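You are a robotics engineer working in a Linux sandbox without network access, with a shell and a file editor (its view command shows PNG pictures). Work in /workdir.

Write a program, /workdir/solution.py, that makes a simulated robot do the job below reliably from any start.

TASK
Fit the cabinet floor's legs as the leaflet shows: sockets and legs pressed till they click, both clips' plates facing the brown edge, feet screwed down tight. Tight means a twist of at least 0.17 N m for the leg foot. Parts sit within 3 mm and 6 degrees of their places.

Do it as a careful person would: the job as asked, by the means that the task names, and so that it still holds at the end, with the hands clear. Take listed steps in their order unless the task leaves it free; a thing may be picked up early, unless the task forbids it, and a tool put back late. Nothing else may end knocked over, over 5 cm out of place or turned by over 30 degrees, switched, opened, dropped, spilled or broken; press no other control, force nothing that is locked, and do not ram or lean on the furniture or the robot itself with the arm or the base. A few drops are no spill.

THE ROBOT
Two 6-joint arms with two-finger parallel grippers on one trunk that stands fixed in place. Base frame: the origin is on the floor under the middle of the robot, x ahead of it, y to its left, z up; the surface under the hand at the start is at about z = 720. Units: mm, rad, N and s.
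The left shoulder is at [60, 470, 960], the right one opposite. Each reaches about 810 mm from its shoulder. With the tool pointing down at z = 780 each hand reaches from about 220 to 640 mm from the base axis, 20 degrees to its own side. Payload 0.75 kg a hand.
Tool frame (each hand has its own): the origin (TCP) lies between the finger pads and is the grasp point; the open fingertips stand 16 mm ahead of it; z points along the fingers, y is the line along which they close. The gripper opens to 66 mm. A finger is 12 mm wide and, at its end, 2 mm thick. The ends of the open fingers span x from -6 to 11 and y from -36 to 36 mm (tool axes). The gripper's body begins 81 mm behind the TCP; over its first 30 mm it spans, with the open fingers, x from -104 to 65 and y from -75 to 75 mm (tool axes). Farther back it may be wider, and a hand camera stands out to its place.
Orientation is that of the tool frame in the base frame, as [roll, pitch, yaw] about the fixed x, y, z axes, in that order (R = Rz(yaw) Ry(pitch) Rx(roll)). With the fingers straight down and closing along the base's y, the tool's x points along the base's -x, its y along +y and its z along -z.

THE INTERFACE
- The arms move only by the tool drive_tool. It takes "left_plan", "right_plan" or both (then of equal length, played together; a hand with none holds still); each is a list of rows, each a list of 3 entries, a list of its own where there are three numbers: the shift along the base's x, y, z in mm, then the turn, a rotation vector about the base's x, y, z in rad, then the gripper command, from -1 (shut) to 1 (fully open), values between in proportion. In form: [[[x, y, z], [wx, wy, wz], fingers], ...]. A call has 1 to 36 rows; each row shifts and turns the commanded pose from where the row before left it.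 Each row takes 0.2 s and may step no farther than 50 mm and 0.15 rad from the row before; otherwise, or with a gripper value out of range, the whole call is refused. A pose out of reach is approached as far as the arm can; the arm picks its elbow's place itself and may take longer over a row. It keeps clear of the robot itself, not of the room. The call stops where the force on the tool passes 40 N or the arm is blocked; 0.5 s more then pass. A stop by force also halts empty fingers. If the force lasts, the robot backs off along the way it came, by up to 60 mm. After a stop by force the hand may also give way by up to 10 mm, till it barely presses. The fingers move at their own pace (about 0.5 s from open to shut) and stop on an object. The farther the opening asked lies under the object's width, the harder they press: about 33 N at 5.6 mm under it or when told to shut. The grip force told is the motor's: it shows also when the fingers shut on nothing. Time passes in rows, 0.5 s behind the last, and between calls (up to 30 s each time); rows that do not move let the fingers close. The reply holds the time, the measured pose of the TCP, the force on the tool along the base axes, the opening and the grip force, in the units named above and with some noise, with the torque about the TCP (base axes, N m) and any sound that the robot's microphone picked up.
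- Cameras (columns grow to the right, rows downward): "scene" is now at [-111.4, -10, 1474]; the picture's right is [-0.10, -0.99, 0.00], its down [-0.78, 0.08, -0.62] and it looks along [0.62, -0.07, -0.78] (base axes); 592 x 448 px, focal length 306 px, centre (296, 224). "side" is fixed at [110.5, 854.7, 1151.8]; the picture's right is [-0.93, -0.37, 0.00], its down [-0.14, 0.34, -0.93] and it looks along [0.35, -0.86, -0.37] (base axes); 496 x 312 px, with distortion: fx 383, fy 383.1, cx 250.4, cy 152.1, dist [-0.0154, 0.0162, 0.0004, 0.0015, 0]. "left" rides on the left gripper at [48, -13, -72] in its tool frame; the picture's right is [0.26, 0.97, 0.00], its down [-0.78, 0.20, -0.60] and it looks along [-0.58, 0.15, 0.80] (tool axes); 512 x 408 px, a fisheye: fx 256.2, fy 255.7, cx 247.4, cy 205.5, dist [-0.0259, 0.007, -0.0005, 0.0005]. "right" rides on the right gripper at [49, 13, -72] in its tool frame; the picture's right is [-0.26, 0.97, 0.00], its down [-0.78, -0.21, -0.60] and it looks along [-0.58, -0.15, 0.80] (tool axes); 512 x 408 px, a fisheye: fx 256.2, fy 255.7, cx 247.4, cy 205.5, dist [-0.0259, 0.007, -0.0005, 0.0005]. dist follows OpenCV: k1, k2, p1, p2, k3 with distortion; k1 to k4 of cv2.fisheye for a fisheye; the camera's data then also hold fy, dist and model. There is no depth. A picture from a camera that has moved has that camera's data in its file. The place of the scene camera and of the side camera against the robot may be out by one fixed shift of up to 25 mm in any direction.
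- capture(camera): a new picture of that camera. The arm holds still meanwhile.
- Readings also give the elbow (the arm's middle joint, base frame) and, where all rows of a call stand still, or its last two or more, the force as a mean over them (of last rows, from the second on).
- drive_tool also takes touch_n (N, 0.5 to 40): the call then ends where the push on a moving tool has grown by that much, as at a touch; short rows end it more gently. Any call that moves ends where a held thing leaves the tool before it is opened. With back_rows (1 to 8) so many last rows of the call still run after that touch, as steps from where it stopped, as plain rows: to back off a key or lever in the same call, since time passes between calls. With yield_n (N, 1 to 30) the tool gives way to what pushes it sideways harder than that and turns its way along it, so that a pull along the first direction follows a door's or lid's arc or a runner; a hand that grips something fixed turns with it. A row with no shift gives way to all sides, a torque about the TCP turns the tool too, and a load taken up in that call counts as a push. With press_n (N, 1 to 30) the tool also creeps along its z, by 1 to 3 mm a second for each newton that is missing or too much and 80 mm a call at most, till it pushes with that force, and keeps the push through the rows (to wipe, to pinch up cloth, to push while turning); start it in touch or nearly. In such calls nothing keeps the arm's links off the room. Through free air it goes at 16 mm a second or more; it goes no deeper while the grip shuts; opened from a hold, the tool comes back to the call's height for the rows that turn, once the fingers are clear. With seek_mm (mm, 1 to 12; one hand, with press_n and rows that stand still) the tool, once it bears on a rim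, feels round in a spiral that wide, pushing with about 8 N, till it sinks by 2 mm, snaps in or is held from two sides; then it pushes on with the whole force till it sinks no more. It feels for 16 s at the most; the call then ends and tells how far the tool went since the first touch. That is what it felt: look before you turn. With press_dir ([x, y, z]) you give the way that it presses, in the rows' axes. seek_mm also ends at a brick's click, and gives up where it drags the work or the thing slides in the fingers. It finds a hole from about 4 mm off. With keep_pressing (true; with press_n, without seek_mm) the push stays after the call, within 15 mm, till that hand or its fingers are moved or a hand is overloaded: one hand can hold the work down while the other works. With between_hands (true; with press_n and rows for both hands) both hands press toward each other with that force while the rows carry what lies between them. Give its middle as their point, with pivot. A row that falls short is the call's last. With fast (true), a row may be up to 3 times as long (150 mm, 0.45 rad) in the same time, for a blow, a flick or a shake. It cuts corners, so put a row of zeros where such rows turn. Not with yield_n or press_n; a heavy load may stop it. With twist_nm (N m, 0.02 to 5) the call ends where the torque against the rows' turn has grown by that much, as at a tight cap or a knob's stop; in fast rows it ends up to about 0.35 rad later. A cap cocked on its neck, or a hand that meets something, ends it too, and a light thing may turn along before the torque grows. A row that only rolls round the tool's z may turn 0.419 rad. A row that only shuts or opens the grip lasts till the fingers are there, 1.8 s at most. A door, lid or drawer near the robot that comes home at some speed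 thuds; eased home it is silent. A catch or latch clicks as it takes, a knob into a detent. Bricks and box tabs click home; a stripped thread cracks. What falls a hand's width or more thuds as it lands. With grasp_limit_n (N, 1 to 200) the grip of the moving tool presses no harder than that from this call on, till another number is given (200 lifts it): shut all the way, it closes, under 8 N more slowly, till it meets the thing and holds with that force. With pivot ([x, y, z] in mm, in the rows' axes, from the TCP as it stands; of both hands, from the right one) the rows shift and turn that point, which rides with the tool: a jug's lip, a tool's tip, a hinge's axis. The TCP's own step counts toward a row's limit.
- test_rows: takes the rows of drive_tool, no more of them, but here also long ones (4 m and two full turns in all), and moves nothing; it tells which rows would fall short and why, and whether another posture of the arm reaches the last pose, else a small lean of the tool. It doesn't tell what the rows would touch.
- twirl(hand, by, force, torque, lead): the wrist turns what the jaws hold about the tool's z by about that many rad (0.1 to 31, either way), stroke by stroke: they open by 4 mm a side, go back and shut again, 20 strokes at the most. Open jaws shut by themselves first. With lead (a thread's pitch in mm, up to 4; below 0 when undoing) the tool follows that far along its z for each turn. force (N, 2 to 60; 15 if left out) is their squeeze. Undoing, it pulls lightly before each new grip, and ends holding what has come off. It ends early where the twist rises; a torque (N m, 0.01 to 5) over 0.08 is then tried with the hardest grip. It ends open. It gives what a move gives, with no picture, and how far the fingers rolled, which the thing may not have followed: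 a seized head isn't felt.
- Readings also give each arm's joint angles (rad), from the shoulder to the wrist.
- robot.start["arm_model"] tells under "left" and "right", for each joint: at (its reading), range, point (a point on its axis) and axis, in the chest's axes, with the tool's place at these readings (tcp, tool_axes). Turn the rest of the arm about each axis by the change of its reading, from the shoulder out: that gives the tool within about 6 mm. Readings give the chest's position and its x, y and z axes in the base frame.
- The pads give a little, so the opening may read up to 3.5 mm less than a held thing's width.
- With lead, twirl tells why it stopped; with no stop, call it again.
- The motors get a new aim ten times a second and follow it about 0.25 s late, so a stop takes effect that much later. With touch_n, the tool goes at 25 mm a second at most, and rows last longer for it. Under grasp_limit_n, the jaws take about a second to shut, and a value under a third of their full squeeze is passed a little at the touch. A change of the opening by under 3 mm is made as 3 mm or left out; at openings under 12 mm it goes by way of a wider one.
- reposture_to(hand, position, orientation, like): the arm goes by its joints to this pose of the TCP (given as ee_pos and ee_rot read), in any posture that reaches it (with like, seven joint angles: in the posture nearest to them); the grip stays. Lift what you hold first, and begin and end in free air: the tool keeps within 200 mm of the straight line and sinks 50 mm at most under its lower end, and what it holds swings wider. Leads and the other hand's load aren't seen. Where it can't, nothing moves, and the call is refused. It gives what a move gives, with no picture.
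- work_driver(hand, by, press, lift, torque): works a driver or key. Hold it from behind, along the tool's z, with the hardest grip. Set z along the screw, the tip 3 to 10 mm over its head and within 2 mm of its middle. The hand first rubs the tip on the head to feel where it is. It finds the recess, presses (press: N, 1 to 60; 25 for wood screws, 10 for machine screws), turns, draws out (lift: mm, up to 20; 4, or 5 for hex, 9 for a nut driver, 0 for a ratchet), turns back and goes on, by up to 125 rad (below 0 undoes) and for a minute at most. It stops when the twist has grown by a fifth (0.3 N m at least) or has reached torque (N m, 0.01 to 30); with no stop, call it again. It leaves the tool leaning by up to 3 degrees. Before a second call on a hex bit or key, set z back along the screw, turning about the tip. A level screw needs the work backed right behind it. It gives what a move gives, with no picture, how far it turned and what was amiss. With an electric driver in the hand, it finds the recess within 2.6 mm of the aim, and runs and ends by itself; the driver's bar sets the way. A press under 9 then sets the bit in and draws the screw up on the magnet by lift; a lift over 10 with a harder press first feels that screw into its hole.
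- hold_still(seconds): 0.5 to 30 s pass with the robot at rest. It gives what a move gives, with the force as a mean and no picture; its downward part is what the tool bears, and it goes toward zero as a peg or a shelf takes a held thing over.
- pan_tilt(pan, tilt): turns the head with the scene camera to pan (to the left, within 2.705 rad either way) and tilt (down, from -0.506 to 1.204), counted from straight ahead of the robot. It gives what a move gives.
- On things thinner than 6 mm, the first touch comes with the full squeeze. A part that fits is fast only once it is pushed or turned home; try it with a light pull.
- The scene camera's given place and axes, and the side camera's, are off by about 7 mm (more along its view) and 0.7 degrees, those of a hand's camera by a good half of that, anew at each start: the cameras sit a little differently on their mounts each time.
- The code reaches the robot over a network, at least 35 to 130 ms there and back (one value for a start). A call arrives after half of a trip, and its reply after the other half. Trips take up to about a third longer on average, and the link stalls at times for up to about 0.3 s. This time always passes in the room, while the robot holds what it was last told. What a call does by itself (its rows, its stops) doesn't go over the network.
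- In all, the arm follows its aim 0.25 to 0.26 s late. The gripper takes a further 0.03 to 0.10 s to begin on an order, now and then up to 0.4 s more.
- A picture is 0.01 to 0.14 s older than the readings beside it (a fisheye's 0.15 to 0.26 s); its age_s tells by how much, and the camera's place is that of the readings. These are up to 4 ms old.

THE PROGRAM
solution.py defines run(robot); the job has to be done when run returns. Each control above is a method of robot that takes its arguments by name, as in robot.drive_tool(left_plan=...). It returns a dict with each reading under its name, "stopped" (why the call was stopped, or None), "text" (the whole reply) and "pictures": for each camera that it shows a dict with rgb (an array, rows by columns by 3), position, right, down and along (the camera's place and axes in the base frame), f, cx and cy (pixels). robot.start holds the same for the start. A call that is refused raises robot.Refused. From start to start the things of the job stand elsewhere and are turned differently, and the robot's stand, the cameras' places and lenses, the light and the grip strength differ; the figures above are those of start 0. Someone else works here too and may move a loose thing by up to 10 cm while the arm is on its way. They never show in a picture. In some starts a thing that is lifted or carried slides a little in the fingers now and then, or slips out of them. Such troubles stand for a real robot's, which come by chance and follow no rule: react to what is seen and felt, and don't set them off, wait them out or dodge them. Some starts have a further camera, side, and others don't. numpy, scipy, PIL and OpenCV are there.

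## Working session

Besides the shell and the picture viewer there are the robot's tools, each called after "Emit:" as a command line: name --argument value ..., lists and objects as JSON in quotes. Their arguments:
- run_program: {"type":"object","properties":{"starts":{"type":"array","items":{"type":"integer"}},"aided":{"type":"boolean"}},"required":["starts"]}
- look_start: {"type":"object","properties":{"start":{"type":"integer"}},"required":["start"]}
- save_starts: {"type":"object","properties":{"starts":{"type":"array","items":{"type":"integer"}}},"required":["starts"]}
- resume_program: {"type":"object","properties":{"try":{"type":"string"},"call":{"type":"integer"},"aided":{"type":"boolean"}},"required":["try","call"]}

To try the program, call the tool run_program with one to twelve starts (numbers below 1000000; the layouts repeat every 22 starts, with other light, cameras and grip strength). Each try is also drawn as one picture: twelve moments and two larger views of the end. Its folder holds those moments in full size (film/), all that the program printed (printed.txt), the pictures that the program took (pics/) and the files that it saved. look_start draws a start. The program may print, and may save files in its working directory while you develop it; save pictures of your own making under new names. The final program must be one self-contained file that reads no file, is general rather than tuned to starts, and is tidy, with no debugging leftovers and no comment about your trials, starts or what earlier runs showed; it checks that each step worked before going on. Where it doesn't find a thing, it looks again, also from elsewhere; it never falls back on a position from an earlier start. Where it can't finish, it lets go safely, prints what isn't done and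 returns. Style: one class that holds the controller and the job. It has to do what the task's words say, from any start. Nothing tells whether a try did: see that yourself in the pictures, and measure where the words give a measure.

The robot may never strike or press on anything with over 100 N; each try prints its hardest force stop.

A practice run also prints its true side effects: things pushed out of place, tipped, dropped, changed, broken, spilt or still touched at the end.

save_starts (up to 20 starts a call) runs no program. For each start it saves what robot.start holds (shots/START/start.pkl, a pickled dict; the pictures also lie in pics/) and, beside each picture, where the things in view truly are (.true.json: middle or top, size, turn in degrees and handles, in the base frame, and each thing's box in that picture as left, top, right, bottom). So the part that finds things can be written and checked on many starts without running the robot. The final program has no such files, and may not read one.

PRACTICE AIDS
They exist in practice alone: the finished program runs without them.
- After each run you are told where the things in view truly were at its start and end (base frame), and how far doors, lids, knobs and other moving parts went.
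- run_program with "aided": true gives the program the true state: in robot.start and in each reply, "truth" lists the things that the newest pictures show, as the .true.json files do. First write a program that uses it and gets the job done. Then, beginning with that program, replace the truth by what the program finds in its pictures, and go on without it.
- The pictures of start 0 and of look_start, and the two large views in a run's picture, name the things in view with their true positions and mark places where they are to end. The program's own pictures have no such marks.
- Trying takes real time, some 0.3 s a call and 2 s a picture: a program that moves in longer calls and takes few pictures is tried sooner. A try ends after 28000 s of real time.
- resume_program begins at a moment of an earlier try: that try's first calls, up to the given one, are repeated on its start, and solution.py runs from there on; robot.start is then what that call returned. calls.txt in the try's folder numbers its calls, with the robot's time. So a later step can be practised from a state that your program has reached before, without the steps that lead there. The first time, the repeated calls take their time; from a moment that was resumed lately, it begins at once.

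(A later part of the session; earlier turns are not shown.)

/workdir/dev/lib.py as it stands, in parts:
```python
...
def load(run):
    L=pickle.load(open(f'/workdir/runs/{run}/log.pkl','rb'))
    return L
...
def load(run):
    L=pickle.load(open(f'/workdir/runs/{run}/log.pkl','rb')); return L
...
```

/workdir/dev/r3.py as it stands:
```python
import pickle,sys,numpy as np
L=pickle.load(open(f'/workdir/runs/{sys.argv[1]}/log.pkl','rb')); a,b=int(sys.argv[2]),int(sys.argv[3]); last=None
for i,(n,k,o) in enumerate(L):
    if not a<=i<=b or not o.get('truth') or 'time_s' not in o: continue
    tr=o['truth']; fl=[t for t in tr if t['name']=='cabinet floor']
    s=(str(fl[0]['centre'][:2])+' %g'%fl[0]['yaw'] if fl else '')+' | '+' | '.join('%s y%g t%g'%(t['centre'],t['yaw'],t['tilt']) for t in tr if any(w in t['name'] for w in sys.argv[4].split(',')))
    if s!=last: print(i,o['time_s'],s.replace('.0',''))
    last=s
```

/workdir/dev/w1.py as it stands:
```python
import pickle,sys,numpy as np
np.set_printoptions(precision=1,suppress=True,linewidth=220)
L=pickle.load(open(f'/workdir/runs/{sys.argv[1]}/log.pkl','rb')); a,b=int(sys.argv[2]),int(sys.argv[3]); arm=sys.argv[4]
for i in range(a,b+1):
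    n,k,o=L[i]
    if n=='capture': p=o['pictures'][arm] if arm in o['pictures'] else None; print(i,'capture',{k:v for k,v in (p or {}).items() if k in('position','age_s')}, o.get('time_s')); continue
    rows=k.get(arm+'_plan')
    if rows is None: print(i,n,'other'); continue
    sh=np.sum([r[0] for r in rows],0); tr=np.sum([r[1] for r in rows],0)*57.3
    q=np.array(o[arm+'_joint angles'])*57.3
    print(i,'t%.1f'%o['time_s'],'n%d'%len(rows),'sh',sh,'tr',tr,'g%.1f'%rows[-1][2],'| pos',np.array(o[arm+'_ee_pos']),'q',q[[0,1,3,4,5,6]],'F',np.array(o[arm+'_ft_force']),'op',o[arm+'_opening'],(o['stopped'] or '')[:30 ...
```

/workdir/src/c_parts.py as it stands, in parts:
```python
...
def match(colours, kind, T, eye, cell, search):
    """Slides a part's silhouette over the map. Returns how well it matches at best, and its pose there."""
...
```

```bash
cd /workdir; cat > dev/end1.py <<'E'
import pickle,glob,sys,numpy as np,re
for d in sorted(glob.glob(f'runs/{sys.argv[1]}_start*/log.pkl')):
    L=pickle.load(open(d,'rb')); tr=[o['truth'] for n,k,o in L if o.get('truth') and any(t['name']=='cabinet floor' for t in o['truth'])]
    if not tr: continue
    f0=[t for t in tr[0] if t['name']=='cabinet floor'][0]; tr=tr[-1]; f=[t for t in tr if t['name']=='cabinet floor'][0]; s=''
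    for x,y in((-1,1),(-1,-1),(1,1),(1,-1)):
        g=lambda n:[t for t in tr if t['name']==n and (t['centre'][0]-f['centre'][0])*x>0 and 100<(t['centre'][1]-f['centre'][1])*y<180 and t['centre'][2]>750]
        so,fo,cl=g('leg socket'),g('leg foot'),g('toe-kick clip')
        s+=' | '+(('z%d t%d'%(so[0]['centre'][2]-750,so[0]['tilt'])) if so else '-')+((' f%+d%+d z%d'%(*np.subtract(fo[0]['centre'],so[0]['centre'])[:2],fo[0]['centre'][2]-750)) if fo and so else '')+((' c%+d'%(cl[0]['yaw']-f['yaw'])) if cl else '')
    print(d.split('/')[1],'floor %+d%+d %+d'%(*np.subtract(f['centre'],f0['centre'])[:2],f['yaw']-f0['yaw']),s)
E
python3 dev/end1.py 024; python3 dev/end1.py 026; python3 dev/end1.py 027; python3 - <<'E'
import re,glob,numpy as np
E=[]
for f in sorted(glob.glob('runs/02[467]_start*/out.txt')):
    for l in open(f):
        m=re.match(r'\[(\d+)\]\s+clip (\S+) \[(.*?)\] (.*)',l)
        if m and m[2]!='None':
            t=eval(m[4])
            if len(t)==2: E.append((float(m[2]),t[0][1]-t[1][1],float(m[3].split()[1])>t[1][0][1],int(m[1]),f.split('/')[1]))
for side in(True,False):
    e=np.array([a-b for a,b,s,*_ in E if s==side]); print(side,len(e),e.mean().round(2),e.std().round(2),np.sort(e).round(1)[[0,1,2,-3,-2,-1]])
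E
```

```text
024_start11 floor -3-2 +0  | z7 t0 f+0+0 z81 c+0 | z7 t0 f-1-1 z81 c+2 | z7 t0 f+0+0 z81 | z7 t0 f+0+1 z81
024_start13 floor -12-1 +0  | z7 t2 f-2-1 z82 c+2 | z7 t0 f+0+0 z81 c-2 | z7 t0 f+0+1 z81 | z7 t0 f+0+0 z81
024_start14 floor -2+1 +1  | z6 t0 c+6 | z7 t1 f+0-1 z82 c+0 | z7 t0 f+0-1 z81 | z7 t1 f+0+1 z81
024_start15 floor -4-2 -1  | z7 t0 f+0+0 z81 c+2 | z7 t1 f+0-1 z82 c-1 | z7 t0 f+0+0 z82 | z7 t0 f+0+0 z81
024_start16 floor -4+2 +1  | z7 t1 f+0-1 z82 c+1 | z7 t0 f+0+0 z81 c-2 | z7 t0 f+0+1 z81 | z7 t1 f+0+1 z81
024_start17 floor -5-7 -2  | z7 t1 f+1+1 z81 c-2 | z7 t0 f+0+0 z81 c-3 | z7 t0 f+0+1 z81 | z7 t0 f+0+1 z81
024_start18 floor -9+0 +1  | z7 t1 f+0+2 z82 c-1 | z7 t0 f+0-1 z81 c+0 | z7 t1 f+1+1 z81 | z7 t0 f+0+1 z81
024_start19 floor -19-8 -1  | z7 t1 f-2-1 z82 c-1 | z7 t1 f+0-1 z81 c-1 | z7 t1 f-1-1 z82 | z7 t0 f+0+0 z81
024_start20 floor -14-4 -2  | z6 t0 c+0 | z7 t1 f+0-1 z81 c+8 | z7 t1 f+1+1 z82 | z26 t103 f+51-51 z10
024_start21 floor -3-2 +1  | z8 t3 f+3+2 z82 c+2 | z7 t1 f+0+2 z81 c+0 | z7 t0 f+1-1 z81 | z7 t1 f+0+1 z81
024_start23 floor -7-2 +0  | z7 t0 f+0+0 z81 c+1 | z7 t0 f+0+0 z81 c+0 | z7 t1 f+0-1 z81 | z7 t0 f+0+0 z81
024_start8 floor +3-3 -2  | z6 t0 c+8 | z7 t0 f+0+0 z81 c+3 | z9 t4 f+1+6 z91 | z7 t0 f+0+0 z81
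026_start22 floor -6-1 -1  | z7 t1 f+0+2 z82 c+0 | z7 t0 f+0+0 z81 c-1 | z7 t0 f+1+0 z81 | z7 t0 f+0+0 z81
026_start24 floor -2+0 +1  | z7 t1 f-1+1 z81 c+0 | z7 t0 f+0-1 z81 c-1 | z7 t1 f+0-1 z81 | z7 t1 f+0+0 z81
026_start25 floor -1+0 +0  | z7 t0 f+0+0 z81 c+2 | z7 t0 f+0+1 z81 c-1 | z7 t1 f+0+2 z81 | z7 t0 f+0+0 z81
026_start26 floor -5+1 +0  | z7 t1 f+2+1 z82 c+0 | z7 t0 f+0+1 z81 c-2 | z7 t1 f+0-1 z81 | z7 t0 f+0+0 z81
026_start27 floor +1-1 +0  | z7 t0 | z6 t0 c+0 | z7 t0 | z7 t1
026_start28 floor -7+0 +2  | z7 t1 f-1+0 z81 c+0 | z7 t1 f+1+0 z81 c+0 | z8 t2 f+0+2 z82 | z7 t0 f+0+1 z81
026_start29 floor -5+1 +1  | z7 t1 f+0+0 z81 c-1 | z7 t0 f+0+0 z81 c-2 | z7 t0 f+0+0 z81 | z7 t0 f+0+0 z81
026_start30 floor -5+6 +0  | z7 t1 f-1-1 z82 c+0 | z7 t1 f+0-1 z81 c+0 | z7 t0 f+0+1 z81 | z7 t0 f+0+0 z81
026_start31 floor -5+0 +0  | z7 t1 f-1+0 z82 c-1 | z7 t0 f+0+0 z81 c+0 | z7 t0 f+0+0 z81 | z7 t0 f+0+0 z81
026_start32 floor +4+1 +1  | z7 t0 | z6 t0 | z7 t1 | z7 t1
026_start34 floor +0+0 -1  | z7 t0 f+1+0 z81 c+1 | z7 t1 f+0-1 z81 c-1 | z7 t1 f+0+2 z82 | z7 t1 f+0+1 z81
026_start42 floor -3-2 +1  | z7 t0 f+0-1 z82 c+0 | z7 t1 f+0+0 z81 c+0 | z7 t0 f+0+0 z81 | z7 t0 f+0+0 z81
027_start49 floor -7+0 +0  | z8 t1 f+1+2 z82 c+1 | z7 t0 f+0+0 z81 c-1 | z7 t1 f+0+2 z82 | z7 t1 f+0+0 z81
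027_start50 floor -15-5 -2  | z8 t4 f+3+4 z82 c+1 | z7 t1 f+0+2 z81 c+1 | z7 t0 f+0+0 z81 | z7 t0 f+0+1 z81
027_start52 floor -10+3 -1  | z7 t1 f+0+1 z82 c+0 | z7 t1 f-1+1 z81 c+0 | z7 t1 f+0+2 z81 | z7 t0 f+0+0 z81
027_start53 floor +2-1 -1  | z7 t1 f+1+0 z81 c+2 | z7 t0 f+0+1 z81 c+2 | z7 t0 f+0+0 z81 | z7 t0 f+0+0 z81
027_start54 floor -4+2 +1  | z7 t1 f+1+1 z82 c-2 | z7 t0 f+0+0 z81 c-1 | z7 t1 f+0+1 z81 | z7 t1 f+0+1 z81
027_start56 floor -7+2 +1  | z7 t2 f+2+2 z82 c-1 | z8 t1 f-1+1 z82 c-1 | z7 t1 f+1+1 z81 | z7 t0 f+0+1 z81
027_start57 floor -6+1 +1  | z9 t4 f+3+4 z83 c+2 | z6 t0 f+0+0 z81 c+4 | z7 t1 f+0+1 z81 | z7 t0 f+0+0 z81
027_start58 floor -8-2 +0  | z8 t4 f+2+5 z83 c-1 | z7 t1 f-1-1 z82 c-2 | z7 t1 f+0-1 z81 | z7 t0 f+0+0 z81
027_start60 floor -3-1 -1  | z7 t1 f+1-1 z81 c+1 | z7 t1 f+0+0 z82 c-2 | z7 t0 f+0+0 z81 | z7 t1 f+0+1 z81
027_start61 floor -6+1 +0  | z7 t1 f+1+2 z82 c+2 | z7 t1 f+0+2 z82 c-4 | z7 t0 f+0+0 z81 | z7 t0 f+0+0 z81
027_start64 floor -5+2 +1  | z8 t3 f+1+3 z82 c+0 | z6 t0 f+0+0 z81 c-2 | z7 t1 f+1+0 z81 | z7 t0 f+0+0 z81
027_start65 floor -8-1 +0  | z8 t3 f+0+3 z82 c+2 | z7 t1 f+0+2 z82 c-1 | z7 t0 f+0+0 z81 | z7 t1 f+0+1 z82
True 84 0.61 0.74 [-1.9 -0.6 -0.5  2.3  2.4  2.5]
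False 102 -0.32 0.6 [-2.3 -2.3 -1.8  0.6  0.7  0.8]
```

```bash
cd /workdir; sed -n 172,200p runs/027_start50/out.txt | cut -c1-180; python3 dev/w1.py 027_start50 291 297 right | cut -c1-230; python3 dev/w1.py 027_start50 682 690 right | cut -c1-230;  python3 dev/w1.py 027_start49 624 635 right | cut -c1-230; python3 dev/r3.py 027_start50 0 1100 nothing | cut -c1-100 | awk 'length>14' | awk '{k=$3 $4 $5; if (k!=p) print; p=k}' | tr '\n' ' '
```

```text
[281]   push 16 [-3.33 -1.13 -0.22] F [ 1.9  1.2 20.5] 
[282]   push 21 [-3.25 -1.19 -0.34] F [ 4.   1.6 25. ] 
[283]   push 26 [-3.37 -1.04 -0.65] F [ 7.7  6.2 28.1] 
[284]   push 30 [-3.83 -0.91 -1.49] F [ 9.   7.1 31.5] 
[285]   push 34 [-4.49 -0.73 -4.1 ] F [ 9.2  6.1 33.2] 
[286]   push 37 [-5.77 -0.57 -6.35] F [10.5  6.7 32.7] 
[287]   push 0 [-5.97 -0.41 -5.96] F [-1.2 -1.1 -0.5] 
[288]   hold 0.59 [-6.54  0.18  0.45  0.22  0.09 -0.86]
[289]   push 6 [-4.51 -0.17 -0.17] F [3.  1.5 7.7] 
[290]   push 11 [-4.6  -0.5  -0.47] F [ 6.1  4.1 13.2] 
[291]   push 16 [-4.51 -0.91 -0.77] F [ 4.8  2.8 16.9] 
[292]   push 21 [-4.42 -0.9  -0.89] F [ 8.5  5.5 23.7] 
[293]   push 26 [-4.32 -0.91 -0.99] F [ 4.6  2.4 29.6] 
[294]   push 30 [-4.14 -0.95 -1.34] F [ 7.1  4.2 32.7] 
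[295]   !! right stopped in row 5 (right hand): the force on the tool passed its limit at 43 N (the readings are from after the stop); the commanded pose is now the measured one No
[295]   push 34 [-3.86 -0.73 -1.66] F [-0.3 -0.8  0.9] 
[296]   push 0 [-2.91 -0.18 -0.36] F [-1.6 -0.9  0.1] 
[297]   hold 0.60 [-0.47 -0.15 -0.35 -0.3   0.28  1.22]
[300]   hold 0.72 [-1.86  0.11  1.17 -0.02  0.54  0.07]
[300]   floor 0.90 137 [-1.62 -0.49 -0.81] [ 0.3  -0.41 -0.14] 
[300]   put right cost 1.6 held lean 103hi op 0 -> goal [ -70. -330.   -2.] tilt 90 tool head -60 lean 13
[302]   hold 0.80 [ 0.11 -0.02 -0.66 -0.09  0.13  0.4 ]
[308] == leg 3  real 1197 
[308]   next 1.8s right cost 0.9 leg(-67 -329 -3 t89 h121 q2.0 k0.2) lean 45 op 50 -> goal [  68. -140.   43.] tilt 0 tool head -1 lean 45
[308]   examine leg(-67 -329 -3 t89 h121 q2.0 k0.2) 0
[310]   -> leg(-67 -329 -3 t89 h121 q2.0 k1.2)
[310] == leg 3  real 1207 
[310]   next 1.0s right cost 0.9 leg(-67 -329 -3 t89 h121 q2.0 k1.2) lean 45 op 50 -> goal [  68. -140.   43.] tilt 0 tool head -1 lean 45
[319]   pick True score 0.68 [ 1.6   1.59  0.53 -0.58 -0.35  0.37] 31.0
291 t608.1 n5 sh [ -3.1  -3.8 -10.8] tr [-0.4  1.3 -0.3] g-1.0 | pos [561.3 -99.8 797.8] q [  50.4   57.6   81.5 -112.8   54.6  144.3] F [ 4.8  2.8 16.9] op 30.6  
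292 t609.8 n5 sh [ -3.   -3.9 -10.4] tr [-0.3  1.3 -0.3] g-1.0 | pos [561.4 -99.8 797.7] q [  50.4   57.6   81.5 -112.8   54.6  144.2] F [ 8.5  5.5 23.7] op 30.6  
293 t611.4 n5 sh [ -3.2  -3.6 -10.1] tr [-0.3  1.3 -0.3] g-1.0 | pos [561.5 -99.8 797.6] q [  50.4   57.6   81.5 -112.7   54.5  144.1] F [ 4.6  2.4 29.6] op 30.6  
294 t613.0 n5 sh [-2.6 -3.  -8. ] tr [-0.3  1.  -0.3] g-1.0 | pos [561.7 -99.8 797.3] q [  50.4   57.6   81.4 -112.4   54.4  143.4] F [ 7.1  4.2 32.7] op 30.6  
295 t614.7 n5 sh [-2.6 -3.1 -8.2] tr [-0.3  1.  -0.3] g-1.0 | pos [562.  -99.6 797. ] q [  50.3   57.6   81.3 -112.3   54.2  143.4] F [-0.3 -0.8  0.9] op 30.6 stopped in row 5 (right hand): 
296 t616.3 n5 sh [-0.1 -0.2 -0.2] tr [ 1.5 -0.9  0.3] g-1.0 | pos [562.9 -99.2 798.2] q [  50.2   57.6   81.6 -113.8   54.3  145.6] F [-1.6 -0.9  0.1] op 30.6  
297 capture {'position': array([480.9, -84. , 768.5]), 'age_s': 0.239} None
682 t1571.1 n14 sh [-0.7 -0.6 -0.5] tr [ 0.   0.1 -0. ] g0.9 | pos [ 567.9 -106.7  848.5] q [ 25.7  56.   46.7  35.2  67.7 -79. ] F [-0.7 -0.6  1.1] op 61.8  
683 t1574.5 n14 sh [-0.3 -0.2 -1.3] tr [-0.1  0.1 -0.1] g0.9 | pos [ 566.6 -106.7  846.3] q [ 25.8  56.   47.   35.1  67.6 -78.6] F [-2.8 -1.3  0.8] op 61.8  
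684 t1576.2 n1 sh [0 0 0] tr [0. 0. 0.] g-1.0 | pos [ 567.3 -106.5  845.8] q [ 25.7  56.2  46.9  35.4  67.5 -78.6] F [1.7 0.  3.7] op 48.4  
685 t1582.6 n36 sh [1.6 2.2 2.2] tr [   3.1    0.6 -103.6] g-1.0 | pos [ 567.4 -104.9  845.9] q [37.2 41.5 75.5 -9.4 28.3 15.1] F [-0.4 -0.3  3.1] op 48.6 stopped in row 25 (right hand) 
686 t1584.2 n5 sh [ 0. -0.  0.] tr [-0.  0.  0.] g0.9 | pos [ 567.8 -105.2  846.1] q [37.1 41.5 75.5 -9.7 28.3 14.7] F [-0.9 -0.2  0. ] op 61.6  
687 t1588.8 n20 sh [ 0.5 -4.7 -5.1] tr [-1.8  0.1 64.9] g0.9 | pos [ 565.3 -107.2  845.3] q [ 25.9  55.4  48.4  35.1  66.7 -80.2] F [-5.8 -2.9  0. ] op 61.6  
688 capture {'position': array([ 558.9, -188.9,  877.1]), 'age_s': 0.257} None
689 t1592.5 n14 sh [ 0.4  3.3 -3. ] tr [-0.1  1.4 -0.5] g0.9 | pos [ 576.9 -107.9  863.6] q [ 25.1  56.5  43.1  35.6  69.7 -77. ] F [-1.1 -4.4 17.3] op 62.7  
690 t1594.4 n1 sh [0 0 0] tr [0. 0. 0.] g1.0 | pos [ 577.5 -108.   864.1] q [ 24.9  56.5  43.2  35.9  69.6 -76.8] F [1.5 1.4 1.6] op 65.8  
624 capture {'position': array([ 474.9, -100. ,  922.7]), 'age_s': 0.184} None
625 t1530.0 n14 sh [ 0.   1.3 -0.8] tr [-0.5 -0.3  1.5] g0.9 | pos [448.8 -55.6 860.3] q [ 46.4  52.9  43.5   1.2  85.1 -90.3] F [-3.5 -4.9 -0.2] op 62.0  
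626 t1533.4 n14 sh [-1.2  0.4 -4.2] tr [-0.1 -0.  -0.2] g0.9 | pos [447.9 -54.1 857.9] q [ 46.6  52.8  44.1   1.   84.3 -90. ] F [-1.5 -0.9  0.3] op 62.0  
627 t1536.7 n14 sh [-0.3 -0.7 -1.8] tr [-0.1  0.3 -0.1] g0.9 | pos [448.3 -55.8 857.1] q [ 46.4  52.8  44.3   1.2  84.2 -90.2] F [-0.6 -0.6  0.5] op 62.0  
628 t1540.1 n14 sh [-0.5  0.4 -1.1] tr [-0.2  0.  -0.1] g0.9 | pos [446.1 -54.6 854. ] q [ 46.7  53.4  43.7   1.1  84.8 -89.4] F [-2.9 -4.  -0.2] op 62.0  
629 t1543.4 n14 sh [ 0.8 -0.3  0.8] tr [ 0.2 -0.1  0.3] g0.9 | pos [447.7 -54.7 858.9] q [ 46.6  52.3  44.9   1.2  83.7 -90.1] F [0.6 1.3 1.7] op 62.0  
630 t1544.6 n1 sh [0 0 0] tr [0. 0. 0.] g-1.0 | pos [447.5 -54.6 857. ] q [ 46.6  52.4  45.1   1.2  83.5 -90.1] F [-3.6 -3.8  1.2] op 48.2  
631 t1551.8 n33 sh [1.5 0.9 8.8] tr [  -1.8    1.7 -179.6] g-1.0 | pos [444.6 -54.6 856.1] q [46.8 53.6 42.9  1.  86.  89.2] F [-1.9 -1.3 -3.5] op 48.2  
632 t1553.3 n5 sh [2.  0.4 8.4] tr [ 0.6 -0.5 -0. ] g0.9 | pos [448.2 -54.1 861.8] q [46.6 53.7 41.8  1.2 86.4 89.4] F [ 1.2  1.4 -0.1] op 62.0  
633 t1560.7 n34 sh [2.4 0.8 4.8] tr [  3.4  -2.1 178.7] g0.9 | pos [452.1 -53.3 874.1] q [ 46.4  56.   35.    1.   91.9 -88.8] F [-3.  -3.5 -0.6] op 62.0  
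634 capture {'position': array([480.9, -95.2, 946. ]), 'age_s': 0.207} None
635 t1562.5 n1 sh [0 0 0] tr [0. 0. 0.] g1.0 | pos [451.9 -53.5 874.2] q [ 46.4  56.   35.    1.   91.9 -88.8] F [-3.  -1.7 -0.3] op 66.0  
0 0.0 [510, 40] -90 |  99 234.4 [509, 40] -90 |  101 238.0 [509, 39] -90 |  106 246.2 [508, 39] -91 |  108 248.3 [507, 38] -91 |  164 364.5 [506, 39] -91 |  174 379.8 [505, 39] -90 |  181 391.2 [504, 40] -90 |  239 530.3 [505, 40] -90 |  246 541.7 [504, 40] -90 |  259 560.1 [504, 39] -90 |  287 603.0 [503, 39] -91 |  296 616.3 [503, 39] -90 |  298 620.0 [503, 39] -91 |  335 701.1 [502, 38] -91 |  451 959.2 [501, 38] -91 |  609 1316.6 [500, 37] -91 |  674 1546.4 [500, 37] -92 |  708 1629.3 [499, 37] -92 |  733 1681.7 [499, 36] -92 |  753 1747.0 [498, 36] -92 |  789 1875.7 [496, 35] -93 |  889 2146.9 [495, 35] -92 |  1035 2585.2  |  1036 2592.4 [495, 35] -92 |  1038 2599.7  |  1039 2606.3 [495, 35] -92 |  1041 2613.3  |  
```

```bash
cd /workdir; ls; wc -l src/*.py
```

```text
__pycache__
dev
pics
runs
shots
solution.py
src
start0
tmp
  161 src/a_geom.py
  303 src/b_vision.py
  329 src/c_parts.py
  371 src/d_control.py
   92 src/e_stock.py
  133 src/f_plan.py
  470 src/g_job.py
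 1859 total
```

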